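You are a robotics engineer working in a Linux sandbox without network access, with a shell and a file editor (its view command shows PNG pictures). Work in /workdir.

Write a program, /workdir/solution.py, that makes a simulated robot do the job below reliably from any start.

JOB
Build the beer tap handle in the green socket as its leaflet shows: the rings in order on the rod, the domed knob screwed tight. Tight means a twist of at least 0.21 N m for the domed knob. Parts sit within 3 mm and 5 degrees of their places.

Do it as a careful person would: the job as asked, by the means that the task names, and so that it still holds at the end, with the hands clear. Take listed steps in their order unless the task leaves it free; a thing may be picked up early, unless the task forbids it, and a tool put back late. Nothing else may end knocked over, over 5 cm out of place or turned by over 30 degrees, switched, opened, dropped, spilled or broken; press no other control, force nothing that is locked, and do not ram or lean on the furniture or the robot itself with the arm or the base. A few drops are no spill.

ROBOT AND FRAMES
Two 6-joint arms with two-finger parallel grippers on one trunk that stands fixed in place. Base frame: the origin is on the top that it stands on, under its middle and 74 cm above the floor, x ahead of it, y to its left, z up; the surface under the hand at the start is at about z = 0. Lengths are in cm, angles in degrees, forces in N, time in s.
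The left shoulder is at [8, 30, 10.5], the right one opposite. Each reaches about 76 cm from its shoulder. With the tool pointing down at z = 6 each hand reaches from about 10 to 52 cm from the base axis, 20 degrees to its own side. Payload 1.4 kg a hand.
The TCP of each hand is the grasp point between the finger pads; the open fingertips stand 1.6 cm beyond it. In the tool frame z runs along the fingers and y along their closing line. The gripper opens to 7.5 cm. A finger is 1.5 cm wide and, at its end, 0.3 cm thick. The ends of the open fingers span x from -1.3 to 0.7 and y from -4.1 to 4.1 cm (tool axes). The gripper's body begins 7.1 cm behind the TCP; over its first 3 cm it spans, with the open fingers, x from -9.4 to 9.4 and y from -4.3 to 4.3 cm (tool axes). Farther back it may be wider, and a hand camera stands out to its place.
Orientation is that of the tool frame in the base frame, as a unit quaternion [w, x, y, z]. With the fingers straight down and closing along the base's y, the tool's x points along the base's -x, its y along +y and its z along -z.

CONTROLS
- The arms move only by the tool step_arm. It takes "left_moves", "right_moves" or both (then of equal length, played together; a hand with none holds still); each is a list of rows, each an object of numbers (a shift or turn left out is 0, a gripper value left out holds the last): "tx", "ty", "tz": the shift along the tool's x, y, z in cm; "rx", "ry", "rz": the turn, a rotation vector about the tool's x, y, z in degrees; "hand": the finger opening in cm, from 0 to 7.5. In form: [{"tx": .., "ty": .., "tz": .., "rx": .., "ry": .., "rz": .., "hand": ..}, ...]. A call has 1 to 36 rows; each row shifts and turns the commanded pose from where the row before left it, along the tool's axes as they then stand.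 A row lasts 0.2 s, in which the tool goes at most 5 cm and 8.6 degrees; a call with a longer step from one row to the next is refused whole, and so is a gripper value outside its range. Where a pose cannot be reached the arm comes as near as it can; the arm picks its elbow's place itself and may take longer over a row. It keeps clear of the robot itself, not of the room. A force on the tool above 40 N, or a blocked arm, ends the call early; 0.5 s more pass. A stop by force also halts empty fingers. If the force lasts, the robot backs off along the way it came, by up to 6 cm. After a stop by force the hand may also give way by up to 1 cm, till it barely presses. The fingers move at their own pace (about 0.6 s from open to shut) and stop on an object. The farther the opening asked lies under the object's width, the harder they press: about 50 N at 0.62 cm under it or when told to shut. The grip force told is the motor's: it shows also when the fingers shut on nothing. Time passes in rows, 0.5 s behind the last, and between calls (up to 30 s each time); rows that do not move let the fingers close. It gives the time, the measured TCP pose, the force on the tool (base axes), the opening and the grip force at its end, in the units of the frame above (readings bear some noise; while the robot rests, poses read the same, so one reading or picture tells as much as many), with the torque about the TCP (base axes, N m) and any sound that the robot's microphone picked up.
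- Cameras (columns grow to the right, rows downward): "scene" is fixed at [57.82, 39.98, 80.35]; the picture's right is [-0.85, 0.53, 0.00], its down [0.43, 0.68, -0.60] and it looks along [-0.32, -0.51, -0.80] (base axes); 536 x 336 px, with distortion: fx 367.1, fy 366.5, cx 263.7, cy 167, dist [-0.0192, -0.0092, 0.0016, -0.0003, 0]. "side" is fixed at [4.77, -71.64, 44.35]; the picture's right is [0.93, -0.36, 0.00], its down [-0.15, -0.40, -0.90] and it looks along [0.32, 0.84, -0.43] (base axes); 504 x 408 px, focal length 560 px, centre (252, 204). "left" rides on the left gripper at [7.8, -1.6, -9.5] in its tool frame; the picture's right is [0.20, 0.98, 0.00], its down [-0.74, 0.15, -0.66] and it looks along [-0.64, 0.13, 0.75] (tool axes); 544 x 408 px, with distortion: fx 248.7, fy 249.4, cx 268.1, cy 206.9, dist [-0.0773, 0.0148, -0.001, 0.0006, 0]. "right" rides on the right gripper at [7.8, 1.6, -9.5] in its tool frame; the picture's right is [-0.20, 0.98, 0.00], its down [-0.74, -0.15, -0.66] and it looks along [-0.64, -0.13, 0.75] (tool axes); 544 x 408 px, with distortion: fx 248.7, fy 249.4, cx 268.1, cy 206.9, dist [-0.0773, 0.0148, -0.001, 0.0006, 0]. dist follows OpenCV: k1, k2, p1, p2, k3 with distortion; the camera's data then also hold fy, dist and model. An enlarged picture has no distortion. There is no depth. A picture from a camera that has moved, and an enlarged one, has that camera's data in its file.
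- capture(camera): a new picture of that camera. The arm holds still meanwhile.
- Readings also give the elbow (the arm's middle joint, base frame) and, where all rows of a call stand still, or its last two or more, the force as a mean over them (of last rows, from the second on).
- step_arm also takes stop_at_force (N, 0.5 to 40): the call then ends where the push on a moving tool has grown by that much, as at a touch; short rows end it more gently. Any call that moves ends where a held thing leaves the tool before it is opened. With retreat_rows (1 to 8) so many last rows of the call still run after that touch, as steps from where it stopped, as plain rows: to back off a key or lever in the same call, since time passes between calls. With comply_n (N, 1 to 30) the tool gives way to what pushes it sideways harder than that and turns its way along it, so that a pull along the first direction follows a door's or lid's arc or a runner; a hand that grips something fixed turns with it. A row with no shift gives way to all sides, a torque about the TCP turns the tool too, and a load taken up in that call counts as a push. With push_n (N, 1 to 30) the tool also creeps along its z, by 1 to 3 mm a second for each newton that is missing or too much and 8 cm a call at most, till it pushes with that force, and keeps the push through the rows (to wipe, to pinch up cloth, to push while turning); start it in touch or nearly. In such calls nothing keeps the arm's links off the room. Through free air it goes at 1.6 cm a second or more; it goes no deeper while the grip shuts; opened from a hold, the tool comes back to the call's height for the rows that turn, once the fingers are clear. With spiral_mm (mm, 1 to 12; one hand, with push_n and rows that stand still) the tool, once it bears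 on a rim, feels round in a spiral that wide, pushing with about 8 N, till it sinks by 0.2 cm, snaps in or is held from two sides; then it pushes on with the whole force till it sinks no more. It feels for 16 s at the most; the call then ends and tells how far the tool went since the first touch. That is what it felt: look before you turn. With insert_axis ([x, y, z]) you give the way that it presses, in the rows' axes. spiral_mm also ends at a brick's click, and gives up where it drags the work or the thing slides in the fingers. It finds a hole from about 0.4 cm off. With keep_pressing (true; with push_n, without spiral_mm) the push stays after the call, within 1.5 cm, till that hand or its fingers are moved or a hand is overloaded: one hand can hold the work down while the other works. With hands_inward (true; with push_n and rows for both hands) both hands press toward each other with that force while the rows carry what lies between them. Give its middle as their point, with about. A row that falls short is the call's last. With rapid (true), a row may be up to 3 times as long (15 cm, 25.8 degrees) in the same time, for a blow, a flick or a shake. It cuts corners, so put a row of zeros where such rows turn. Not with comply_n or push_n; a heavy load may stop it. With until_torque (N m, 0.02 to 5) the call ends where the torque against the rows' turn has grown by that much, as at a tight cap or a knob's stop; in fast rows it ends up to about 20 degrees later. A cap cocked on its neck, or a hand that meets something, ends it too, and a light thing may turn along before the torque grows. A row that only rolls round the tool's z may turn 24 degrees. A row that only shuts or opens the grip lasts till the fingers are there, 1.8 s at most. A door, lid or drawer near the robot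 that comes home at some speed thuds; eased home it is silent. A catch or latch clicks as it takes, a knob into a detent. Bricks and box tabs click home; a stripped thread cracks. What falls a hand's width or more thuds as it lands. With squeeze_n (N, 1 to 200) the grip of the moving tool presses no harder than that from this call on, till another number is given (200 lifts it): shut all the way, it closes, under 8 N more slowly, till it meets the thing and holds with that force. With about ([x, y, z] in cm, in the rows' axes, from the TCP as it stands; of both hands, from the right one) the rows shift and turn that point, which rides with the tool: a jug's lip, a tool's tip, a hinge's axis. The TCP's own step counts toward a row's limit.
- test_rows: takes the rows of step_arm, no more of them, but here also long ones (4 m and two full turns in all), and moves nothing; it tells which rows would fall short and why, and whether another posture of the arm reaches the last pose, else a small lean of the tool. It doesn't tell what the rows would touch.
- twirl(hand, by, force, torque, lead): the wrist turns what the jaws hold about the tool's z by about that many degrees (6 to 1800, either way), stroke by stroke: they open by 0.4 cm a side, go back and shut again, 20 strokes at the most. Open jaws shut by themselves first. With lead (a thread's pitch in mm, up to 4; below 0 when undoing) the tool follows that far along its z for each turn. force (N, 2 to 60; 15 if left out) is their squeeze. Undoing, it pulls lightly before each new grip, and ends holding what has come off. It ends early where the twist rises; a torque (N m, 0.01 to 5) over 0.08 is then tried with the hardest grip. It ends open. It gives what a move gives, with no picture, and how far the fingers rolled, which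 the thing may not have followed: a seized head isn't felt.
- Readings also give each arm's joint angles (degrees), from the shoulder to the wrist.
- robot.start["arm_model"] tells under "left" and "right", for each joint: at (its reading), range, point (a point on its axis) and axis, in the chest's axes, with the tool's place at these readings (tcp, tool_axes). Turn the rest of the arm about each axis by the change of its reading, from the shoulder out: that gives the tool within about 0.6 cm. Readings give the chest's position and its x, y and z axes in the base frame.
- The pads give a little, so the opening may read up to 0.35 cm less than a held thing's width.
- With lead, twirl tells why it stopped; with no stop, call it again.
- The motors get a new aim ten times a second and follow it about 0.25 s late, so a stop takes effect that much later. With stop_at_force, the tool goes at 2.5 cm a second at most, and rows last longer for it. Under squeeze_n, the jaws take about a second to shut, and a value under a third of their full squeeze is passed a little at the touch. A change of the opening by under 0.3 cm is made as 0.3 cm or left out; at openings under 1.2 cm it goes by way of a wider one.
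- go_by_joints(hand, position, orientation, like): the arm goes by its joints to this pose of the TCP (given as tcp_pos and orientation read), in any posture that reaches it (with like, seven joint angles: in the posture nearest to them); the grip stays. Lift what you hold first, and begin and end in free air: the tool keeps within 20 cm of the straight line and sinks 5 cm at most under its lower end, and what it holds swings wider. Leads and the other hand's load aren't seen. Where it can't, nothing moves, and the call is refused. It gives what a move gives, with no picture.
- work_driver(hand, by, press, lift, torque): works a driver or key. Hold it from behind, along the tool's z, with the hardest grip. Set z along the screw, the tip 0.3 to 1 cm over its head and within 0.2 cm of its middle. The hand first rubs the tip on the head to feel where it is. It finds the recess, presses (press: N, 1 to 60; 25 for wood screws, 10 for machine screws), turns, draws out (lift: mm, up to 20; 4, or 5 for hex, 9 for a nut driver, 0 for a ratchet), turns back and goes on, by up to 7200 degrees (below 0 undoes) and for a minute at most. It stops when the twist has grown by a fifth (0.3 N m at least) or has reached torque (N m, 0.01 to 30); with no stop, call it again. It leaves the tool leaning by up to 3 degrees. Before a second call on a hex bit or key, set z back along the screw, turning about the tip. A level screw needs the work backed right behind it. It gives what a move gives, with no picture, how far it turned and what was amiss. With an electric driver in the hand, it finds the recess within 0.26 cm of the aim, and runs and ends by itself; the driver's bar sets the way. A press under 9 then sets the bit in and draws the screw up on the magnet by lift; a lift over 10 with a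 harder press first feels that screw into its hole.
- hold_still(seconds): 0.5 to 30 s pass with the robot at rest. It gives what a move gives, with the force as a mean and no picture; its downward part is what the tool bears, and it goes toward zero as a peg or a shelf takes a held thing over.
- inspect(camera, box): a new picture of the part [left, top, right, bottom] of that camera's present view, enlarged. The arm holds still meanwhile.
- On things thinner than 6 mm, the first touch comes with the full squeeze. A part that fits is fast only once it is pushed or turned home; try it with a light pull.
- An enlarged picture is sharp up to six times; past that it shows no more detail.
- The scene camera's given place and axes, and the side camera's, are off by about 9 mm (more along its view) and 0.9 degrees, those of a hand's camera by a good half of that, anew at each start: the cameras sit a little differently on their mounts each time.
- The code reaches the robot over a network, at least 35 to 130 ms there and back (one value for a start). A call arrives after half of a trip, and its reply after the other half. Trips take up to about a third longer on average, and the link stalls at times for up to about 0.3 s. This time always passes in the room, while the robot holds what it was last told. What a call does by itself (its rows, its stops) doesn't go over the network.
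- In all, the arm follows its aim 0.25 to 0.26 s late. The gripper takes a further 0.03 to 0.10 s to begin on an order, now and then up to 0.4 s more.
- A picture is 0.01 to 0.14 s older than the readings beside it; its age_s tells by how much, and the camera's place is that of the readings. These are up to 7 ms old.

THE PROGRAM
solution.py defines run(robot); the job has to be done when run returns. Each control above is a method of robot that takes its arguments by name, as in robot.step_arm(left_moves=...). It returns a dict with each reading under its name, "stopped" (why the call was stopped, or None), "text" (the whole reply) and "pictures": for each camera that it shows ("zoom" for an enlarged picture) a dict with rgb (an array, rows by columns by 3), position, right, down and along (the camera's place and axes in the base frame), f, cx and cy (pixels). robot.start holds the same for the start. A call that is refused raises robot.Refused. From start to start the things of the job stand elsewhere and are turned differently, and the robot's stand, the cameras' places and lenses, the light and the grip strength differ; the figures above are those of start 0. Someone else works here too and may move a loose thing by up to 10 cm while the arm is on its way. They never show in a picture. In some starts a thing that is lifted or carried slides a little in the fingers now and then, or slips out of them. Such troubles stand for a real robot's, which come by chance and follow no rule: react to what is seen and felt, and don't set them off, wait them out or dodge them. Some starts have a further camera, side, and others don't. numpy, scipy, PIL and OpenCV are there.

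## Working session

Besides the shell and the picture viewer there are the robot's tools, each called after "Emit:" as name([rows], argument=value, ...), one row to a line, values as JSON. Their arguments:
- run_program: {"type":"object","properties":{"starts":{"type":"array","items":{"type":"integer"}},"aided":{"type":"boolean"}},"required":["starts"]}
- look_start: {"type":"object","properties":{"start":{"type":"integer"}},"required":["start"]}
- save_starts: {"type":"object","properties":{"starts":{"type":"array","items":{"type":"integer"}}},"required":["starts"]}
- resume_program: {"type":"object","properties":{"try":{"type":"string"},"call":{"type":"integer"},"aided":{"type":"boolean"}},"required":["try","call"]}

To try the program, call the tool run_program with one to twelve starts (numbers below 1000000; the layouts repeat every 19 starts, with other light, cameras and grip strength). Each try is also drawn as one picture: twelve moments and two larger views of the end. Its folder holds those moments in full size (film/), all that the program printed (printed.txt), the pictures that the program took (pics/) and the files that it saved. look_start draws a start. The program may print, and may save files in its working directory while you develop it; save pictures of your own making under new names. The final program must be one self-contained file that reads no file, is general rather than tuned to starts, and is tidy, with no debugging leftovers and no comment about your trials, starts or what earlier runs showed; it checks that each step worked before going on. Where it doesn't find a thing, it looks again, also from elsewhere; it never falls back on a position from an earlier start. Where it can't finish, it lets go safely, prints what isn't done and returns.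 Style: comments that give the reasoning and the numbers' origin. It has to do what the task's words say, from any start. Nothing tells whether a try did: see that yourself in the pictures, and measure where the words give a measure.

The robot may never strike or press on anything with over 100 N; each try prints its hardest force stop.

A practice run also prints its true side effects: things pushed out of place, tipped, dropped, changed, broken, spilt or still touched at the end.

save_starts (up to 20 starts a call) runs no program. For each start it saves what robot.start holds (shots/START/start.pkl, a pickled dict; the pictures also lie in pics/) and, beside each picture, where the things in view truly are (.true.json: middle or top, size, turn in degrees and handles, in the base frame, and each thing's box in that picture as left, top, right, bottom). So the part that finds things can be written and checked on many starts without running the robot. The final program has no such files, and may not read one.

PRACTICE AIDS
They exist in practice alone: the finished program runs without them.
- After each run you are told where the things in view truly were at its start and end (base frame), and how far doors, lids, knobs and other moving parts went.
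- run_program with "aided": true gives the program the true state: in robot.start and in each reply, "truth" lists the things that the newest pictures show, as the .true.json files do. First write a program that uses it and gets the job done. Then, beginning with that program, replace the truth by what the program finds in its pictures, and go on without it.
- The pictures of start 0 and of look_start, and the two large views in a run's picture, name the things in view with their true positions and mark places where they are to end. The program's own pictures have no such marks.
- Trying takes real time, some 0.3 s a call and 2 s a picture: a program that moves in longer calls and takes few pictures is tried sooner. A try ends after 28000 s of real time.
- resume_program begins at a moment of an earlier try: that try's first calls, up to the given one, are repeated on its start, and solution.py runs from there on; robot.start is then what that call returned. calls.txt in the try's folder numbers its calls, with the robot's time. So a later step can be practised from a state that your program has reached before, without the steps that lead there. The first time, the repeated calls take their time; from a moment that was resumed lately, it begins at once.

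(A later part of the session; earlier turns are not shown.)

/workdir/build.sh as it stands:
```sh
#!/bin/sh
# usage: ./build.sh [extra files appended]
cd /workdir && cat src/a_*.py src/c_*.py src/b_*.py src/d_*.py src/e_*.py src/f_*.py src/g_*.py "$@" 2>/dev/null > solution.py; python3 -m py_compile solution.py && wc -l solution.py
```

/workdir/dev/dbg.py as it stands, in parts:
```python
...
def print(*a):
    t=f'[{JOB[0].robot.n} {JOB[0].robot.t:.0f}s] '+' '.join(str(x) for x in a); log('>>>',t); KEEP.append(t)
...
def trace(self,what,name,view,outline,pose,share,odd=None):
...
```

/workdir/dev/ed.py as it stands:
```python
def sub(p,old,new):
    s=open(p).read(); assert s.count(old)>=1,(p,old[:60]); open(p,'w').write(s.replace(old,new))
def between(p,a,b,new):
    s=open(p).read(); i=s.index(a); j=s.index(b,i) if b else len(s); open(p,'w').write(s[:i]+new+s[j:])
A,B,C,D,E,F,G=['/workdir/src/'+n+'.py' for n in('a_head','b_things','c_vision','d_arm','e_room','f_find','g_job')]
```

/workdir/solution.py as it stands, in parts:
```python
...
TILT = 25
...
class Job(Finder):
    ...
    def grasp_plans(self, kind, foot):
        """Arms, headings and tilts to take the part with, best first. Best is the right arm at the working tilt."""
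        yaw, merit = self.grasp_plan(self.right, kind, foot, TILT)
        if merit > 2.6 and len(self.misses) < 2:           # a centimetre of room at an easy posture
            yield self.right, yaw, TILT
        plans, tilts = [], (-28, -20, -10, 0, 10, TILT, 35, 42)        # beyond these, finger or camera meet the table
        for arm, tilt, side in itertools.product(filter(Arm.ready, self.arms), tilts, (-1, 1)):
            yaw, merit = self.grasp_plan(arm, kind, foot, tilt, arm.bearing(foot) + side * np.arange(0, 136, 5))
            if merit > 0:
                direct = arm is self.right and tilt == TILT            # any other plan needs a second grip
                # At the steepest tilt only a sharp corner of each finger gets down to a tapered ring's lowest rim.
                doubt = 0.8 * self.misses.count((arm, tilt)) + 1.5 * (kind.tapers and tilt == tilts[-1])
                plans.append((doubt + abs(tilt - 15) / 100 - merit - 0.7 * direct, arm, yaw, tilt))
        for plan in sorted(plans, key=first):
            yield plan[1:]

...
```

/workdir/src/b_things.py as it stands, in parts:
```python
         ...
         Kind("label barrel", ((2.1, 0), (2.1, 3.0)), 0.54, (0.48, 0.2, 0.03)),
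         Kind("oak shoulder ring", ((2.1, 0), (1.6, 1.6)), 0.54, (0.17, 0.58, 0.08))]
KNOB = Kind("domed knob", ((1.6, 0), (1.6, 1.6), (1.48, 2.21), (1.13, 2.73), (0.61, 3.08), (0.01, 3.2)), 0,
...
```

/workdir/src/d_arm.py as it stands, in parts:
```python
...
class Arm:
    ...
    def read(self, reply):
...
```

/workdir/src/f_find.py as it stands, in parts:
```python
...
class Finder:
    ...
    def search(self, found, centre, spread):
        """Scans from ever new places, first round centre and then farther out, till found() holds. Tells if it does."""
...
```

```bash
cd /workdir; grep -h -e "-- pick" -e "STOP\|in hand\|sink\|>>>\|recognise oak" runs/058_start112/trace.txt | cut -c1-140 | sed -n '4,200p' | sed 's/oak shoulder ring//; s/the commanded pose.*//' | head -60
python3 - <<'EOF'
import glob,re,collections
c=collections.defaultdict(lambda:[0,0,0])
for f in sorted(glob.glob('/workdir/runs/0*/trace.txt')):
    n=int(f.split('/')[3][:3])
    if n<30 or n==48: continue
    L=open(f).read().split('\n')
    idx=[i for i,l in enumerate(L) if '-- pick' in l]+[len(L)]
    for a,b in zip(idx,idx[1:]):
        m=re.search(r'pick (\w+) (\w+).* (-?\d+) (-?\d+)$',L[a])
        blk=L[a:b]; 
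        lost=[i for i,l in enumerate(blk) if 'left the tool' in l or 'not seen in the fingers' in l]
        seen=[i for i,l in enumerate(blk) if 'in hand' in l]
        k=(m.group(2)=='oak',m.group(1),int(m.group(4))); c[k][0]+=1
        if lost: c[k][1 if not seen or lost[0]<seen[0] else 2]+=1
for k in sorted(c): print(k,c[k])
EOF
```

```text
[160 v54 r] recognise oak s 0.78 lean 0.0 yaw -0 odd 0.3 at [-10.57   3.84  -0.  ] err [-0.06 -0.09 -0.  ] t0
[160 148s] -- pick right  63 35
>>> [161 150s] staging trouble (9.1, -0.3) the right arm stopped short: out of reach
[173 v55 l] recognise oak s 0.82 lean 0.0 yaw -0 odd 0.6 at [-10.54   4.21   0.08] err [-0.02  0.27  0.08] t0
[173 169s] -- pick left  -91 35
   sink 0.77 of 0.50..1.80 F[0.8 1.5 6.5]
[188 v56 l] in hand oak s 0.80 lean 0.9 yaw -90 at [-10.49   4.64   4.68] err [-0.2   0.21  0.08] t2
STOP 190 stopped in row 19 (left hand): the held thing left the tool; 
>>> [190 188s] staging trouble (10.3, 0.5) the left arm stopped short: stopped in row 19 (left hand): the held thing left the tool; the comm
[201 v58 r] recognise oak s 0.80 lean 0.0 yaw 0 odd 1.7 at [-13.83   8.67  -0.04] err [-0.12 -0.03 -0.04] t0
[211 v62 l] recognise oak s 0.85 lean 0.0 yaw 0 odd 0.3 at [-14.02   8.94   0.  ] err [-0.31  0.24  0.  ] t0
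[211 214s] -- pick left  26 -10
>>> [212 216s] staging trouble (8.5, -3) the left arm stopped short: out of reach
[225 v63 r] recognise oak s 0.76 lean 0.0 yaw -0 odd 0.5 at [-13.39   8.54  -0.04] err [ 0.32 -0.17 -0.04] t0
[225 241s] -- pick right  171 35
   sink 0.78 of 0.50..1.80 F[1.3 0.  5. ]
STOP 239 stopped in row 4 (right hand): the held thing left the tool; 
>>> [239 255s] staging trouble (7, -7) the right arm stopped short: stopped in row 4 (right hand): the held thing left the tool; the command
[249 v65 r] recognise oak s 0.81 lean 0.0 yaw -0 odd 0.6 at [-14.21   8.51   0.03] err [-0.1  -0.    0.03] t0
[258 279s] -- pick left  16 -28
   sink -0.22 of 0.50..1.80 F[-0.6  0.  16.5]
[267 v69 l] in hand oak s 0.03 lean 1.1 yaw 15 at [-12.9    6.38   2.21] err [1.13 7.29 2.21] t0
>>> [267 291s] staging trouble (8.6, 2) the  is not seen in the fingers
>>> [273 297s] The tap handle is built.
(False, 'left', 10) [1, 0, 0]
(False, 'left', 35) [2, 0, 0]
(False, 'left', 42) [5, 0, 0]
(False, 'right', 25) [167, 0, 0]
(False, 'right', 42) [1, 0, 0]
(True, 'left', -28) [1, 0, 1]
(True, 'left', -10) [3, 1, 0]
(True, 'left', 0) [1, 0, 0]
(True, 'left', 35) [2, 0, 1]
(True, 'left', 42) [5, 2, 1]
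(True, 'right', -28) [2, 0, 0]
(True, 'right', -20) [2, 0, 0]
(True, 'right', -10) [4, 0, 0]
(True, 'right', 0) [1, 0, 0]
(True, 'right', 25) [42, 3, 0]
(True, 'right', 35) [9, 3, 0]
(True, 'right', 42) [11, 4, 2]
```

```bash
cd /workdir; cat > /tmp/e8.py <<'EOF'
exec(open('/workdir/dev/ed.py').read())
sub(G,'''                # At the steepest tilt only a sharp corner of each finger gets down to a tapered ring's lowest rim.
                doubt = 0.8 * self.misses.count((arm, tilt)) + 1.5 * (kind.tapers and tilt == tilts[-1])
''','''                # The more the hand leans, the sharper the corner of each finger that holds a tapered ring by its rim.
                doubt = 0.8 * self.misses.count((arm, tilt)) + kind.tapers * max(tilt - TILT, 0) / 10
''')
EOF
python3 /tmp/e8.py; python3 final.py; rm -rf dev/src_059; cp -r src dev/src_059; cp solution.py dev/solution_059.py; md5sum solution.py
```

```text
1909 lines
895f2ac9d3e1e6cb9f9572bf96fa9e17  solution.py
```

Emit:
run_program(starts=[122,123,124,125,126,127,128,129,131,132])

```text
start 122: the program ran to its end; ended at 744 s after 617 calls; force stops 0; side effects: none; picture: runs/059_start122/film.png
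truly, at the start (base frame, cm): core rod middle [38.0, -22.0, 8.6], turned -70.0 degrees; brown foot ring middle [30.5, -19.9, 1.1], turned -110.0 degrees; pale ring middle [17.2, -18.9, 0.8], turned 57.0 degrees; red cone ring middle [48.1, 12.4, 1.2], turned 92.0 degrees; black ring middle [28.3, -30.2, 0.8], turned -145.0 degrees; label barrel middle [17.9, 3.9, 1.5], turned -54.0 degrees; oak shoulder ring middle [17.0, -9.3, 0.8], turned 127.0 degrees; domed knob middle [32.2, 7.3, 1.6], turned 6.0 degrees; wide green sleeve middle [36.5, 24.0, 3.8], turned 90.0 degrees; red sleeve middle [29.5, 33.0, 3.8], turned 90.0 degrees; worn sleeve middle [32.5, 46.0, 6.2], turned 90.0 degrees; leaflet middle [55.9, -15.7, 13.3], turned -93.0 degrees; leaflet middle [56.9, 46.0, 13.3], turned -90.0 degrees; pale slat middle [16.9, -45.5, 2.3], turned 0.0 degrees; handle peg middle [34.0, -58.3, 3.2], turned -90.0 degrees; pale slat middle [16.9, -49.8, 2.3], turned 0.0 degrees
truly, at the end (base frame, cm): core rod middle [32.5, -10.0, 9.2], turned -33.0 degrees; brown foot ring middle [32.5, -10.0, 5.1], turned -102.0 degrees; pale ring middle [32.5, -10.0, 7.0], turned 69.0 degrees; red cone ring middle [32.5, -10.0, 9.0], turned 83.0 degrees; black ring middle [32.4, -10.0, 10.9], turned -102.0 degrees; label barrel middle [32.4, -10.0, 13.2], turned -93.0 degrees; oak shoulder ring middle [32.4, -10.0, 15.5], turned 103.0 degrees; domed knob middle [32.5, -10.0, 17.9], turned -20.0 degrees; red sleeve middle [29.5, 33.0, 3.8], turned 90.0 degrees; pale slat middle [16.9, -45.5, 2.3], turned 0.0 degrees; pale slat middle [16.9, -49.8, 2.3], turned 0.0 degrees; wide green sleeve middle [36.5, 24.0, 3.8], turned 90.0 degrees; pale slat middle [16.9, -54.0, 2.3],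 turned 0.0 degrees; pale slat middle [16.9, -58.2, 2.3], turned 0.0 degrees; handle peg middle [34.0, -58.3, 3.2], turned -90.0 degrees; red slat middle [16.9, -62.4, 2.3], turned 0.0 degrees
The knob is tight: 0.39 N m, where 0.21 are asked.
The tap handle is built.

start 123: the program ran to its end; ended at 800 s after 655 calls; force stops 0; side effects: none; picture: runs/059_start123/film.png
truly, at the start (base frame, cm): core rod middle [43.1, -32.5, 8.6], turned -75.0 degrees; brown foot ring middle [41.3, 0.5, 1.1], turned 164.0 degrees; pale ring middle [25.7, -10.6, 0.8], turned -23.0 degrees; red cone ring middle [47.0, -16.4, 1.2], turned 137.0 degrees; black ring middle [36.0, -10.3, 0.8], turned 143.0 degrees; label barrel middle [31.5, 8.9, 1.5], turned -112.0 degrees; oak shoulder ring middle [46.6, -24.7, 0.8], turned 102.0 degrees; domed knob middle [42.8, -5.2, 1.6], turned -148.0 degrees; black thumb nut middle [37.5, 36.0, 12.5], turned -90.0 degrees; clamp washer middle [37.5, 36.0, 10.7], turned 90.0 degrees; worn sleeve middle [37.5, 36.0, 6.2], turned 90.0 degrees; red sleeve middle [34.5, 23.0, 3.8], turned 90.0 degrees; wide green sleeve middle [41.5, 14.0, 3.8], turned 90.0 degrees; leaflet middle [61.9, 36.0, 13.3], turned -90.0 degrees; leaflet middle [61.9, -20.0, 13.3], turned -90.0 degrees; pale slat middle [21.9, -55.6, 2.3], turned 0.0 degrees
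truly, at the end (base frame, cm): core rod middle [37.5, -20.0, 9.2], turned -33.0 degrees; brown foot ring middle [37.5, -20.0, 5.1], turned 141.0 degrees; pale ring middle [37.5, -20.0, 7.0], turned -54.0 degrees; red cone ring middle [37.5, -20.0, 9.0], turned 156.0 degrees; black ring middle [37.5, -20.1, 10.9], turned 78.0 degrees; label barrel middle [37.5, -20.0, 13.2], turned -159.0 degrees; oak shoulder ring middle [37.5, -20.0, 15.5], turned 89.0 degrees; domed knob middle [37.5, -20.0, 17.9], turned -172.0 degrees; black thumb nut middle [37.5, 36.0, 12.5], turned -90.0 degrees; clamp washer middle [37.5, 36.0, 10.7], turned 90.0 degrees; worn sleeve middle [37.5, 36.0, 6.2], turned 90.0 degrees; red sleeve middle [34.5, 23.0, 3.8], turned 90.0 degrees; pale slat middle [21.9, -55.6, 2.3], turned 0.0 degrees; pale slat middle [21.9, -59.8, 2.3], turned 0.0 degrees; pale slat middle [21.9, -64.0, 2.3], turned 0.0 degrees; wide green sleeve middle [41.5, 14.0, 3.8], turned 90.0 degrees
Trouble with the label barrel: the label barrel does not go onto the rod.
The knob is tight: 0.37 N m, where 0.21 are asked.
The tap handle is built.

start 124: the program ran to its end; ended at 821 s after 643 calls; force stops 0; side effects: none; picture: runs/059_start124/film.png
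truly, at the start (base frame, cm): core rod middle [43.0, -17.0, 8.6], turned -70.0 degrees; brown foot ring middle [31.4, -12.8, 1.1], turned 75.0 degrees; pale ring middle [23.0, -25.6, 0.8], turned 41.0 degrees; red cone ring middle [23.8, 5.4, 1.2], turned -137.0 degrees; black ring middle [30.7, -30.7, 0.8], turned -123.0 degrees; label barrel middle [36.4, 5.7, 1.5], turned -54.0 degrees; oak shoulder ring middle [32.1, -23.2, 0.8], turned -88.0 degrees; domed knob middle [24.1, -9.7, 1.6], turned 137.0 degrees; wide green sleeve middle [41.5, 29.0, 3.8], turned 90.0 degrees; red sleeve middle [34.5, 38.0, 3.8], turned 90.0 degrees; black thumb nut middle [37.5, 51.0, 12.5], turned -90.0 degrees; clamp washer middle [37.5, 51.0, 10.7], turned 90.0 degrees; worn sleeve middle [37.5, 51.0, 6.2], turned 90.0 degrees; pale slat middle [21.9, -40.6, 2.3], turned 0.0 degrees; handle peg middle [39.0, -53.3, 3.2], turned -90.0 degrees; pale slat middle [21.9, -44.8, 2.3], turned 0.0 degrees
truly, at the end (base frame, cm): core rod middle [37.5, -5.0, 9.2], turned -33.0 degrees; brown foot ring middle [37.5, -5.0, 5.1], turned 52.0 degrees; pale ring middle [37.5, -5.0, 7.0], turned 54.0 degrees; red cone ring middle [37.5, -5.0, 9.0], turned -163.0 degrees; black ring middle [37.5, -5.0, 10.9], turned -83.0 degrees; label barrel middle [37.5, -5.0, 13.2], turned -98.0 degrees; oak shoulder ring middle [37.5, -5.0, 15.5], turned -68.0 degrees; domed knob middle [37.5, -5.0, 17.9], turned 119.0 degrees; pale slat middle [21.9, -40.6, 2.3], turned 0.0 degrees; red sleeve middle [34.5, 38.0, 3.8], turned 90.0 degrees; pale slat middle [21.9, -44.8, 2.3], turned 0.0 degrees; black thumb nut middle [37.5, 51.0, 12.5], turned -90.0 degrees; pale slat middle [21.9, -49.0,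 2.3], turned 0.0 degrees; clamp washer middle [37.5, 51.0, 10.7], turned 90.0 degrees; pale slat middle [21.9, -53.2, 2.3], turned 0.0 degrees; wide green sleeve middle [41.5, 29.0, 3.8], turned 90.0 degrees
The knob is tight: 0.36 N m, where 0.21 are asked.
The tap handle is built.

start 125: the program ran to its end; ended at 754 s after 618 calls; force stops 0; side effects: none; picture: runs/059_start125/film.png
truly, at the start (base frame, cm): core rod middle [38.0, -17.0, 8.6], turned -70.0 degrees; brown foot ring middle [34.4, 5.7, 1.1], turned 85.0 degrees; pale ring middle [40.2, 13.0, 0.8], turned 18.0 degrees; red cone ring middle [28.6, 11.4, 1.2], turned 144.0 degrees; black ring middle [42.3, -29.3, 0.8], turned -78.0 degrees; label barrel middle [18.1, -1.0, 1.5], turned -57.0 degrees; oak shoulder ring middle [41.5, -5.8, 0.8], turned -30.0 degrees; domed knob middle [28.1, 19.3, 1.6], turned 59.0 degrees; wide green sleeve middle [36.5, 29.0, 3.8], turned 90.0 degrees; red sleeve middle [29.5, 38.0, 3.8], turned 90.0 degrees; black thumb nut middle [32.5, 51.0, 12.5], turned -90.0 degrees; clamp washer middle [32.5, 51.0, 10.7], turned 90.0 degrees; worn sleeve middle [32.5, 51.0, 6.2], turned 90.0 degrees; handle peg middle [34.0, -53.2, 3.2], turned -90.0 degrees; pale slat middle [16.9, -40.6, 2.4], turned 0.0 degrees; leaflet middle [56.9, 51.0, 13.3], turned -90.0 degrees
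truly, at the end (base frame, cm): core rod middle [32.5, -5.0, 9.2], turned -33.0 degrees; brown foot ring middle [32.5, -5.0, 5.1], turned 76.0 degrees; pale ring middle [32.5, -5.0, 7.0], turned 8.0 degrees; red cone ring middle [32.5, -5.0, 9.0], turned 120.0 degrees; black ring middle [32.5, -4.9, 10.9], turned -39.0 degrees; label barrel middle [32.5, -5.0, 13.2], turned -76.0 degrees; oak shoulder ring middle [32.4, -4.9, 15.5], turned 24.0 degrees; domed knob middle [32.5, -5.0, 17.9], turned 37.0 degrees; red sleeve middle [29.5, 38.0, 3.8], turned 90.0 degrees; black thumb nut middle [32.5, 51.0, 12.5], turned -90.0 degrees; clamp washer middle [32.5, 51.0, 10.7], turned 90.0 degrees; pale slat middle [16.9, -40.5, 2.7], turned 0.0 degrees; pale slat middle [16.9, -44.7, 2.3], turned 0.0 degrees; wide green sleeve middle [36.5, 29.0, 3.8], turned 90.0 degrees; worn sleeve middle [32.5, 51.0, 6.2], turned 90.0 degrees; pale slat middle [16.9, -48.9, 2.3], turned 0.0 degrees
The knob is tight: 0.42 N m, where 0.21 are asked.
The tap handle is built.

start 126: the program ran to its end; ended at 703 s after 588 calls; force stops 0; side effects: none; picture: runs/059_start126/film.png
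truly, at the start (base frame, cm): core rod middle [43.0, -22.0, 8.6], turned -70.0 degrees; brown foot ring middle [19.6, -9.1, 1.1], turned 11.0 degrees; pale ring middle [46.7, -13.4, 0.8], turned -100.0 degrees; red cone ring middle [41.2, 10.6, 1.2], turned 143.0 degrees; black ring middle [39.9, 2.8, 0.8], turned -153.0 degrees; label barrel middle [32.6, 2.2, 1.5], turned 73.0 degrees; oak shoulder ring middle [27.4, -32.2, 0.8], turned 83.0 degrees; domed knob middle [24.0, 4.8, 1.6], turned 89.0 degrees; wide green sleeve middle [41.5, 24.0, 3.8], turned 90.0 degrees; red sleeve middle [34.5, 33.0, 3.8], turned 90.0 degrees; black thumb nut middle [37.5, 46.0, 12.5], turned -90.0 degrees; clamp washer middle [37.5, 46.0, 10.7], turned 90.0 degrees; worn sleeve middle [37.5, 46.0, 6.2], turned 90.0 degrees; pale slat middle [21.9, -45.5, 2.3], turned 0.0 degrees; leaflet middle [61.9, 46.0, 13.3], turned -90.0 degrees; pale slat middle [21.9, -49.8, 2.3], turned 0.0 degrees
truly, at the end (base frame, cm): core rod middle [37.5, -10.0, 9.2], turned -33.0 degrees; brown foot ring middle [37.5, -10.0, 5.1], turned 22.0 degrees; pale ring middle [37.5, -10.0, 7.0], turned -87.0 degrees; red cone ring middle [37.5, -10.0, 9.0], turned 123.0 degrees; black ring middle [37.5, -10.0, 10.9], turned -159.0 degrees; label barrel middle [37.5, -10.0, 13.2], turned 49.0 degrees; oak shoulder ring middle [37.5, -10.0, 15.5], turned 131.0 degrees; domed knob middle [37.5, -10.0, 17.9], turned 51.0 degrees; black thumb nut middle [37.5, 46.0, 12.5], turned -90.0 degrees; clamp washer middle [37.5, 46.0, 10.7], turned 90.0 degrees; red sleeve middle [34.5, 33.0, 3.8], turned 90.0 degrees; worn sleeve middle [37.5, 46.0, 6.2], turned 90.0 degrees; pale slat middle [21.9, -45.5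, 2.3], turned 0.0 degrees; pale slat middle [21.9, -49.8, 2.3], turned 0.0 degrees; pale slat middle [21.9, -54.0, 2.3], turned 0.0 degrees; wide green sleeve middle [41.5, 24.0, 3.8], turned 90.0 degrees
The knob is tight: 0.37 N m, where 0.21 are asked.
The tap handle is built.

start 127: the program ran to its end; ended at 750 s after 634 calls; force stops 0; side effects: none; picture: runs/059_start127/film.png
truly, at the start (base frame, cm): core rod middle [43.0, -17.0, 8.6], turned -70.0 degrees; brown foot ring middle [46.0, -9.2, 1.1], turned 33.0 degrees; pale ring middle [25.7, -3.9, 0.8], turned 168.0 degrees; red cone ring middle [37.1, 11.4, 1.2], turned -139.0 degrees; black ring middle [26.0, -18.3, 0.8], turned 151.0 degrees; label barrel middle [18.3, 2.5, 1.5], turned -26.0 degrees; oak shoulder ring middle [35.5, -15.4, 0.8], turned 121.0 degrees; domed knob middle [27.1, 11.5, 1.6], turned 28.0 degrees; wide green sleeve middle [41.5, 29.0, 3.8], turned 90.0 degrees; red sleeve middle [34.5, 38.0, 3.8], turned 90.0 degrees; black thumb nut middle [37.5, 51.0, 12.5], turned -90.0 degrees; clamp washer middle [37.5, 51.0, 10.7], turned 90.0 degrees; worn sleeve middle [37.5, 51.0, 6.2], turned 90.0 degrees; pale slat middle [21.9, -40.6, 2.3], turned 0.0 degrees; handle peg middle [39.0, -53.3, 3.2], turned -90.0 degrees; pale slat middle [21.9, -44.8, 2.3], turned 0.0 degrees
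truly, at the end (base frame, cm): core rod middle [37.5, -5.0, 9.2], turned -33.0 degrees; brown foot ring middle [37.5, -5.0, 5.1], turned 60.0 degrees; pale ring middle [37.5, -5.0, 7.0], turned 150.0 degrees; red cone ring middle [37.5, -5.0, 9.0], turned -158.0 degrees; black ring middle [37.5, -5.0, 10.9], turned 157.0 degrees; label barrel middle [37.5, -5.0, 13.2], turned -61.0 degrees; oak shoulder ring middle [37.5, -5.0, 15.5], turned 138.0 degrees; domed knob middle [37.5, -5.0, 17.9], turned -5.0 degrees; black thumb nut middle [37.5, 51.0, 12.5], turned -90.0 degrees; red sleeve middle [34.5, 38.0, 3.8], turned 90.0 degrees; clamp washer middle [37.5, 51.0, 10.7], turned 90.0 degrees; pale slat middle [21.9, -40.6, 2.3], turned 0.0 degrees; pale slat middle [21.9, -44.8, 2.3], turned 0.0 degrees; worn sleeve middle [37.5, 51.0, 6.2], turned 90.0 degrees; pale slat middle [21.9, -49.0, 2.3], turned 0.0 degrees; wide green sleeve middle [41.5, 29.0, 3.8], turned 90.0 degrees
The knob is tight: 0.37 N m, where 0.21 are asked.
The tap handle is built.

start 128: the program ran to its end; ended at 737 s after 591 calls; force stops 0; side effects: none; picture: runs/059_start128/film.png
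truly, at the start (base frame, cm): core rod middle [38.0, -22.0, 8.6], turned -70.0 degrees; brown foot ring middle [35.3, -2.0, 1.1], turned -99.0 degrees; pale ring middle [29.2, -36.7, 0.8], turned -28.0 degrees; red cone ring middle [22.2, 15.5, 1.2], turned -143.0 degrees; black ring middle [42.5, 1.9, 0.8], turned 17.0 degrees; label barrel middle [41.0, -13.3, 1.5], turned -32.0 degrees; oak shoulder ring middle [30.2, -20.6, 0.8], turned -118.0 degrees; domed knob middle [27.6, 0.2, 1.6], turned -169.0 degrees; wide green sleeve middle [36.5, 24.0, 3.8], turned 90.0 degrees; red sleeve middle [29.5, 33.0, 3.8], turned 90.0 degrees; black thumb nut middle [32.5, 46.0, 12.5], turned -90.0 degrees; clamp washer middle [32.5, 46.0, 10.7], turned 90.0 degrees; worn sleeve middle [32.5, 46.0, 6.2], turned 90.0 degrees; leaflet middle [56.9, 46.0, 13.3], turned -90.0 degrees; leaflet middle [56.9, -10.0, 13.3], turned -90.0 degrees; pale slat middle [16.9, -45.5, 2.3], turned 0.0 degrees
truly, at the end (base frame, cm): core rod middle [32.5, -10.0, 9.2], turned -33.0 degrees; brown foot ring middle [32.5, -10.0, 5.1], turned -105.0 degrees; pale ring middle [32.5, -10.0, 7.0], turned 22.0 degrees; red cone ring middle [32.5, -10.0, 9.0], turned 166.0 degrees; black ring middle [32.5, -10.0, 10.9], turned 50.0 degrees; label barrel middle [32.4, -10.0, 13.2], turned 41.0 degrees; oak shoulder ring middle [32.5, -10.0, 15.5], turned -102.0 degrees; domed knob middle [32.5, -10.0, 17.9], turned 165.0 degrees; black thumb nut middle [32.5, 46.0, 12.5], turned -90.0 degrees; clamp washer middle [32.5, 46.0, 10.7], turned 90.0 degrees; red sleeve middle [29.5, 33.0, 3.8], turned 90.0 degrees; worn sleeve middle [32.5, 46.0, 6.2], turned 90.0 degrees; pale slat middle [16.9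, -45.5, 2.3], turned 0.0 degrees; wide green sleeve middle [36.5, 24.0, 3.8], turned 90.0 degrees; pale slat middle [16.9, -49.8, 2.3], turned 0.0 degrees; pale slat middle [16.9, -54.0, 2.3], turned 0.0 degrees
The knob is tight: 0.36 N m, where 0.21 are asked.
The tap handle is built.

start 129: the program ran to its end; ended at 915 s after 771 calls; force stops 0; side effects: none; picture: runs/059_start129/film.png
truly, at the start (base frame, cm): core rod middle [43.2, -32.0, 8.6], turned -72.0 degrees; brown foot ring middle [32.1, -4.8, 1.1], turned 115.0 degrees; pale ring middle [48.1, -25.3, 0.8], turned -103.0 degrees; red cone ring middle [40.2, 0.8, 1.2], turned 52.0 degrees; black ring middle [44.4, -9.0, 0.8], turned 143.0 degrees; label barrel middle [22.3, -26.1, 1.5], turned 43.0 degrees; oak shoulder ring middle [27.7, -38.0, 0.8], turned -174.0 degrees; domed knob middle [48.4, 10.1, 1.6], turned -78.0 degrees; black thumb nut middle [37.5, 36.0, 12.5], turned -90.0 degrees; clamp washer middle [37.5, 36.0, 10.7], turned 90.0 degrees; worn sleeve middle [37.5, 36.0, 6.2], turned 90.0 degrees; red sleeve middle [34.5, 23.0, 3.8], turned 90.0 degrees; wide green sleeve middle [41.5, 14.0, 3.8], turned 90.0 degrees; leaflet middle [61.9, 36.0, 13.3], turned -90.0 degrees; leaflet middle [62.1, -21.3, 13.3], turned -88.0 degrees; pale slat middle [21.9, -55.6, 2.3], turned 0.0 degrees
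truly, at the end (base frame, cm): core rod middle [37.5, -20.0, 9.2], turned -33.0 degrees; brown foot ring middle [37.5, -20.0, 5.1], turned 83.0 degrees; pale ring middle [37.5, -20.0, 7.0], turned -104.0 degrees; red cone ring middle [37.5, -20.0, 9.0], turned 22.0 degrees; black ring middle [37.4, -20.0, 10.9], turned 126.0 degrees; label barrel middle [37.5, -20.0, 13.2], turned 70.0 degrees; oak shoulder ring middle [37.5, -20.0, 15.5], turned -130.0 degrees; domed knob middle [37.5, -20.0, 17.9], turned -157.0 degrees; red sleeve middle [34.5, 23.0, 3.8], turned 90.0 degrees; pale slat middle [21.9, -55.6, 2.3], turned 0.0 degrees; pale slat middle [21.9, -59.8, 2.3], turned 0.0 degrees; wide green sleeve middle [41.5, 14.0, 3.8], turned 90.0 degrees; pale slat middle [21.9, -64.0, 2.3], turned 0.0 degrees; leaflet middle [61.9, 36.0, 13.3], turned -90.0 degrees; pale slat middle [21.9, -68.2, 2.3], turned 0.0 degrees; handle peg middle [39.0, -68.3, 3.2], turned -90.0 degrees
Trouble with the oak shoulder ring: the right arm stopped short: stopped in row 4 (right hand): the held thing left the tool; the commanded pose is now the measured one.
Trouble with the domed knob: the domed knob keeps changing its place.
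Trouble with the domed knob: the domed knob keeps changing its place.
The knob is tight: 0.47 N m, where 0.21 are asked.
The tap handle is built.

start 131: the program ran to its end; ended at 739 s after 573 calls; force stops 0; side effects: none; picture: runs/059_start131/film.png
truly, at the start (base frame, cm): core rod middle [28.0, -22.0, 8.6], turned -70.0 degrees; brown foot ring middle [18.6, -27.3, 1.1], turned 32.0 degrees; pale ring middle [18.8, -20.6, 0.8], turned 148.0 degrees; red cone ring middle [15.6, 8.6, 1.2], turned -76.0 degrees; black ring middle [27.9, -32.0, 0.8], turned -74.0 degrees; label barrel middle [17.8, 1.0, 1.5], turned -15.0 degrees; oak shoulder ring middle [11.9, -6.3, 0.8], turned -94.0 degrees; domed knob middle [25.8, 7.9, 1.6], turned 9.0 degrees; wide green sleeve middle [26.5, 24.0, 3.8], turned 90.0 degrees; red sleeve middle [19.5, 33.0, 3.8], turned 90.0 degrees; black thumb nut middle [22.5, 46.0, 12.5], turned -90.0 degrees; clamp washer middle [22.5, 46.0, 10.7], turned 90.0 degrees; worn sleeve middle [22.5, 46.0, 6.2], turned 90.0 degrees; leaflet middle [46.9, 46.0, 13.3], turned -90.0 degrees; leaflet middle [47.4, -13.5, 13.3], turned -90.0 degrees; pale slat middle [6.9, -45.6, 2.3], turned 0.0 degrees
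truly, at the end (base frame, cm): core rod middle [22.5, -10.0, 9.2], turned -33.0 degrees; brown foot ring middle [22.5, -10.0, 5.1], turned 179.0 degrees; pale ring middle [22.5, -10.0, 7.0], turned 101.0 degrees; red cone ring middle [22.5, -10.0, 9.0], turned -104.0 degrees; black ring middle [22.5, -10.0, 10.9], turned -2.0 degrees; label barrel middle [22.5, -10.0, 13.2], turned -36.0 degrees; oak shoulder ring middle [22.6, -10.0, 15.5], turned -113.0 degrees; domed knob middle [22.5, -10.0, 17.9], turned -13.0 degrees; black thumb nut middle [22.5, 46.0, 12.5], turned -90.0 degrees; clamp washer middle [22.5, 46.0, 10.7], turned 90.0 degrees; worn sleeve middle [22.5, 46.0, 6.2], turned 90.0 degrees; red sleeve middle [19.5, 33.0, 3.8], turned 90.0 degrees; wide green sleeve middle [26.5, 24.0, 3.8], turned 90.0 degrees; handle peg middle [24.0, -58.3, 3.2], turned -90.0 degrees; leaflet middle [46.9, 46.0, 13.3], turned -90.0 degrees; pale slat middle [6.9, -45.6, 2.3], turned 0.0 degrees
The knob is tight: 0.35 N m, where 0.21 are asked.
The tap handle is built.

start 132: the program ran to its end; ended at 707 s after 563 calls; force stops 0; side effects: none; picture: runs/059_start132/film.png
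truly, at the start (base frame, cm): core rod middle [38.0, -22.0, 8.6], turned -70.0 degrees; brown foot ring middle [31.8, -0.3, 1.1], turned 149.0 degrees; pale ring middle [29.6, -32.4, 0.8], turned -123.0 degrees; red cone ring middle [21.8, -14.1, 1.2], turned -144.0 degrees; black ring middle [37.9, -35.6, 0.8], turned 172.0 degrees; label barrel middle [31.2, 7.0, 1.5], turned 79.0 degrees; oak shoulder ring middle [30.4, -22.8, 0.8], turned 10.0 degrees; domed knob middle [40.9, -13.6, 1.6], turned 40.0 degrees; wide green sleeve middle [36.5, 24.0, 3.8], turned 90.0 degrees; red sleeve middle [29.5, 33.0, 3.8], turned 90.0 degrees; black thumb nut middle [32.5, 46.0, 12.5], turned -90.0 degrees; clamp washer middle [32.5, 46.0, 10.7], turned 90.0 degrees; worn sleeve middle [32.5, 46.0, 6.2], turned 90.0 degrees; leaflet middle [55.1, -17.5, 13.3], turned -89.0 degrees; leaflet middle [56.9, 46.0, 13.3], turned -90.0 degrees; pale slat middle [16.9, -45.5, 2.3], turned 0.0 degrees
truly, at the end (base frame, cm): core rod middle [32.5, -10.0, 9.2], turned -33.0 degrees; brown foot ring middle [32.5, -10.0, 5.1], turned 116.0 degrees; pale ring middle [32.5, -10.0, 7.0], turned -91.0 degrees; red cone ring middle [32.5, -10.0, 9.0], turned -137.0 degrees; black ring middle [32.5, -10.0, 10.9], turned -146.0 degrees; label barrel middle [32.5, -10.1, 13.2], turned 56.0 degrees; oak shoulder ring middle [32.5, -10.1, 15.5], turned 23.0 degrees; domed knob middle [32.5, -10.0, 17.9], turned 35.0 degrees; black thumb nut middle [32.5, 46.0, 12.5], turned -90.0 degrees; clamp washer middle [32.5, 46.0, 10.7], turned 90.0 degrees; red sleeve middle [29.5, 33.0, 3.8], turned 90.0 degrees; worn sleeve middle [32.5, 46.0, 6.2], turned 90.0 degrees; pale slat middle [16.9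, -45.5, 2.3], turned 0.0 degrees; pale slat middle [16.9, -49.8, 2.3], turned 0.0 degrees; wide green sleeve middle [36.5, 24.0, 3.8], turned 90.0 degrees; pale slat middle [16.9, -54.0, 2.3], turned 0.0 degrees
The knob is tight: 0.39 N m, where 0.21 are asked.
The tap handle is built.
```

```bash
cd /workdir && md5sum solution.py dev/solution_059.py && wc -l solution.py && ls -d runs/059* && ls runs/059_start129 && for d in runs/059*; do echo "== $d"; cat $d/printed.txt | tail -n 12; done
```

```text
895f2ac9d3e1e6cb9f9572bf96fa9e17  solution.py
895f2ac9d3e1e6cb9f9572bf96fa9e17  dev/solution_059.py
1909 solution.py
runs/059_start122
runs/059_start123
runs/059_start124
runs/059_start125
runs/059_start126
runs/059_start127
runs/059_start128
runs/059_start129
runs/059_start131
runs/059_start132
calls.txt
film
film.png
pics
printed.txt
solution.py
== runs/059_start122
The knob is tight: 0.39 N m, where 0.21 are asked.
The tap handle is built.
== runs/059_start123
Trouble with the label barrel: the label barrel does not go onto the rod.
The knob is tight: 0.37 N m, where 0.21 are asked.
The tap handle is built.
== runs/059_start124
The knob is tight: 0.36 N m, where 0.21 are asked.
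The tap handle is built.
== runs/059_start125
The knob is tight: 0.42 N m, where 0.21 are asked.
The tap handle is built.
== runs/059_start126
The knob is tight: 0.37 N m, where 0.21 are asked.
The tap handle is built.
== runs/059_start127
The knob is tight: 0.37 N m, where 0.21 are asked.
The tap handle is built.
== runs/059_start128
The knob is tight: 0.36 N m, where 0.21 are asked.
The tap handle is built.
== runs/059_start129
Trouble with the oak shoulder ring: the right arm stopped short: stopped in row 4 (right hand): the held thing left the tool; the commanded pose is now the measured one.
Trouble with the domed knob: the domed knob keeps changing its place.
Trouble with the domed knob: the domed knob keeps changing its place.
The knob is tight: 0.47 N m, where 0.21 are asked.
The tap handle is built.
== runs/059_start131
The knob is tight: 0.35 N m, where 0.21 are asked.
The tap handle is built.
== runs/059_start132
The knob is tight: 0.39 N m, where 0.21 are asked.
The tap handle is built.
```

```bash
cd /workdir && sed -n 1,140p solution.py
```

```text
"""Builds the beer tap handle: the rod into the socket, six rings onto the rod, the knob screwed tight.

The arms' readings are some degrees off, while a ring has under a millimetre of play on the rod. So each arm is first
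calibrated with its hand camera on the socket, which is screwed down. Things are found by fitting their outlines to
the edges in enlarged pictures. Every part is measured again in the fingers, lowered by feel, and looked at in its
place before the next one is fetched.

A fit is judged by its share: the part of the outline that lies on edges. A thing in plain view has 0.7 to 0.95, and
mere clutter seldom over 0.4; the limits lie between, and lower where the place is known beforehand.

Lengths are in cm, forces in N; angles are in radians unless a name or comment says degrees.
"""
import functools
import itertools
from dataclasses import dataclass

import cv2
import numpy as np
from scipy import ndimage
from scipy.optimize import least_squares
from scipy.spatial.transform import Rotation

UP = np.array([0.0, 0.0, 1.0])
EYE = np.eye(3)


class Trouble(Exception):
    """A step did not work; the message says what was seen or felt."""


# ---------------------------------------------------------------- geometry

def rot(vector):
    return Rotation.from_rotvec(vector).as_matrix()


def rotvec(matrix):
    return Rotation.from_matrix(matrix).as_rotvec()


def unit(v):
    return v / (np.linalg.norm(v, axis=-1, keepdims=True) + 1e-12)


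def grid(*axes):
    """All combinations of the values along these axes, one to a row."""
    return np.stack(np.meshgrid(*axes, indexing="ij"), -1).reshape(-1, len(axes))


def spin(degrees):
    """Turn(s) about the vertical."""
    return rot(np.multiply.outer(np.radians(degrees), UP))


def aim(yaw, tilt):
    """Tool axes with the fingers pointing down, leaning by tilt towards the heading yaw (degrees)."""
    return spin(yaw) @ rot(np.multiply.outer(np.radians(tilt), [0, -1, 0])) @ np.diag([-1.0, 1.0, -1.0])


def heading(R):
    """The yaw of aim() that belongs to these tool axes."""
    return np.degrees(np.arctan2(-R[..., 0, 1], R[..., 1, 1]))


def lean_to(axis):
    """The shortest turn that takes the vertical to this axis."""
    return rot(unit(np.cross(UP, axis)) * np.arccos(np.clip(axis[2], -1, 1)))


def wrap(angle, period):
    return (angle + period / 2) % period - period / 2


def first(entry):
    return entry[0]


@dataclass
class Pose:
    """A place and axes. Calling it takes points from its own frame to the outer one; @ chains two poses."""
    p: np.ndarray
    R: np.ndarray

    def __matmul__(self, other):
        return Pose(self.p + self.R @ other.p, self.R @ other.R)

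    def __call__(self, points):
        return self.p + np.asarray(points) @ self.R.T

    def inverse(self):
        return Pose(-self.R.T @ self.p, self.R.T)

    def shifted(self, by):
        return Pose(self.p + by, self.R)

    def turned(self, turn, about):
        return Pose(about + turn @ (self.p - about), turn @ self.R)

    def yaw(self):
        """Degrees from the base's x to the x axis, seen from above."""
        return np.degrees(np.arctan2(self.R[1, 0], self.R[0, 0]))

    def spun(self, yaw):
        """Turned about its own z axis to this yaw."""
        return Pose(self.p, self.R @ spin(yaw - self.yaw()))

    def lean(self):
        """Degrees between the z axis and the vertical."""
        return np.degrees(np.arccos(np.clip(self.R[2, 2], -1, 1)))


def stacked(poses):
    """The places and the axes of these poses, as two arrays."""
    return np.array([pose.p for pose in poses]), np.array([pose.R for pose in poses])


# ---------------------------------------------------------------- pictures

class View:
    """A picture with its lens and the camera's pose (axes: right, down, along)."""

    def __init__(self, picture):
        self.rgb = picture["rgb"]
        axes = np.array([picture["right"], picture["down"], picture["along"]]).T
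        self.pose = Pose(np.array(picture["position"], float), Rotation.from_matrix(axes).as_matrix())
        self.f = np.array([picture["f"], picture.get("fy", picture["f"])])
        self.centre = np.array([picture["cx"], picture["cy"]]) - 0.5   # pixel middles at whole numbers
        self.dist = np.array(picture.get("dist", np.zeros(5)), float)
        self.size = np.array(self.rgb.shape[1::-1])
        self.hidden = np.zeros(self.rgb.shape[:2], np.uint8)           # 1 where the own hand is in the way
        self.q = None                                                  # the arm's joints at the time
        # Logarithms make an edge as strong in shadow as in light; the 20 keeps dark grain down.
        self.log = np.log(cv2.GaussianBlur(self.rgb.astype(np.float32), (0, 0), 0.9) + 20)

    def project(self, local):
        """Pixels of points given in the camera's axes."""
        x, y = np.moveaxis(local[..., :2] / np.maximum(local[..., 2:], 0.01), -1, 0)
        k1, k2, p1, p2, k3 = self.dist
        r2 = np.minimum(x * x + y * y, 3)
        gain = 1 + k1 * r2 + k2 * r2 ** 2 + k3 * r2 ** 3
```

View /workdir/runs/059_start129/film.png

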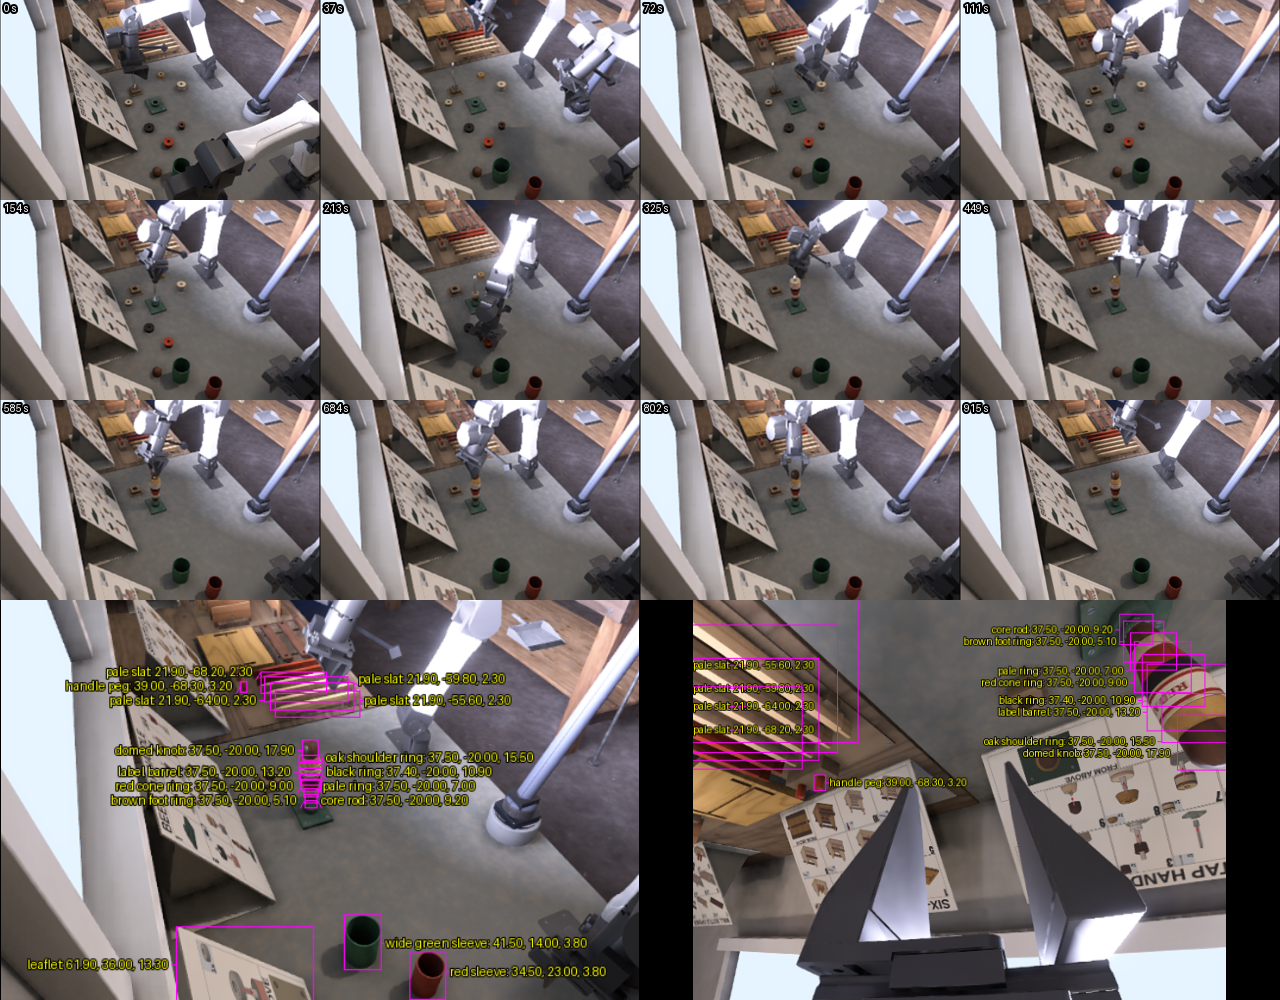

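```bash
cd /workdir && grep -n -i -E "open\(|pickle|np\.load|imread|imwrite|truth|trace|debug|start ?[0-9]|earlier run|trial" solution.py | head -20; echo ---; grep -n "keeps changing" solution.py; echo ---; cat runs/059_start129/calls.txt | tail -n 80 | cut -c1-170
```

```text
---
1686:        raise Trouble(f"the {kind.name} keeps changing its place")
---
692 826.2 s step_arm
693 830.6 s step_arm
694 831.4 s step_arm
695 832.2 s step_arm
696 834.5 s step_arm
697 839.0 s step_arm
698 839.8 s step_arm
699 841.2 s step_arm
700 845.6 s step_arm
701 846.3 s step_arm
702 847.1 s step_arm
703 848.7 s step_arm
704 849.5 s step_arm
705 850.2 s step_arm
706 851.0 s step_arm
707 851.8 s step_arm
708 852.6 s step_arm
709 853.4 s step_arm
710 854.2 s step_arm
711 855.0 s step_arm
712 855.8 s step_arm
713 856.7 s step_arm
714 857.4 s step_arm
715 858.4 s step_arm
716 859.2 s step_arm
717 860.0 s step_arm
718 860.8 s step_arm
719 861.5 s step_arm
720 862.3 s step_arm
721 863.1 s step_arm
722 863.9 s step_arm
723 864.6 s step_arm
724 865.4 s step_arm
725 866.2 s step_arm
726 867.1 s step_arm
727 868.5 s step_arm
728 872.8 s step_arm
729 873.6 s step_arm
730 875.2 s step_arm
731 876.0 s step_arm
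732 876.8 s step_arm
733 877.5 s step_arm
734 878.4 s step_arm
735 879.2 s step_arm
736 880.0 s step_arm
737 880.7 s step_arm
738 881.5 s step_arm
739 882.3 s step_arm
740 883.1 s step_arm
741 883.9 s step_arm
742 884.6 s step_arm
743 885.4 s step_arm
744 886.2 s step_arm
745 887.0 s step_arm
746 887.7 s step_arm
747 888.5 s step_arm
748 889.3 s step_arm
749 890.1 s step_arm
750 890.9 s step_arm
751 891.6 s step_arm
752 892.4 s step_arm
753 893.2 s step_arm
754 894.5 s step_arm
755 899.0 s step_arm
756 899.8 s step_arm
757 900.6 s step_arm
758 902.4 s step_arm
759 903.1 s step_arm
760 903.9 s step_arm
761 904.7 s step_arm
762 905.5 s step_arm
763 906.2 s step_arm
764 907.2 s step_arm
765 908.0 s step_arm
766 908.9 s step_arm
767 910.2 s step_arm
768 911.6 s step_arm
769 911.7 s inspect
770 911.8 s test_rows
771 914.8 s step_arm
```

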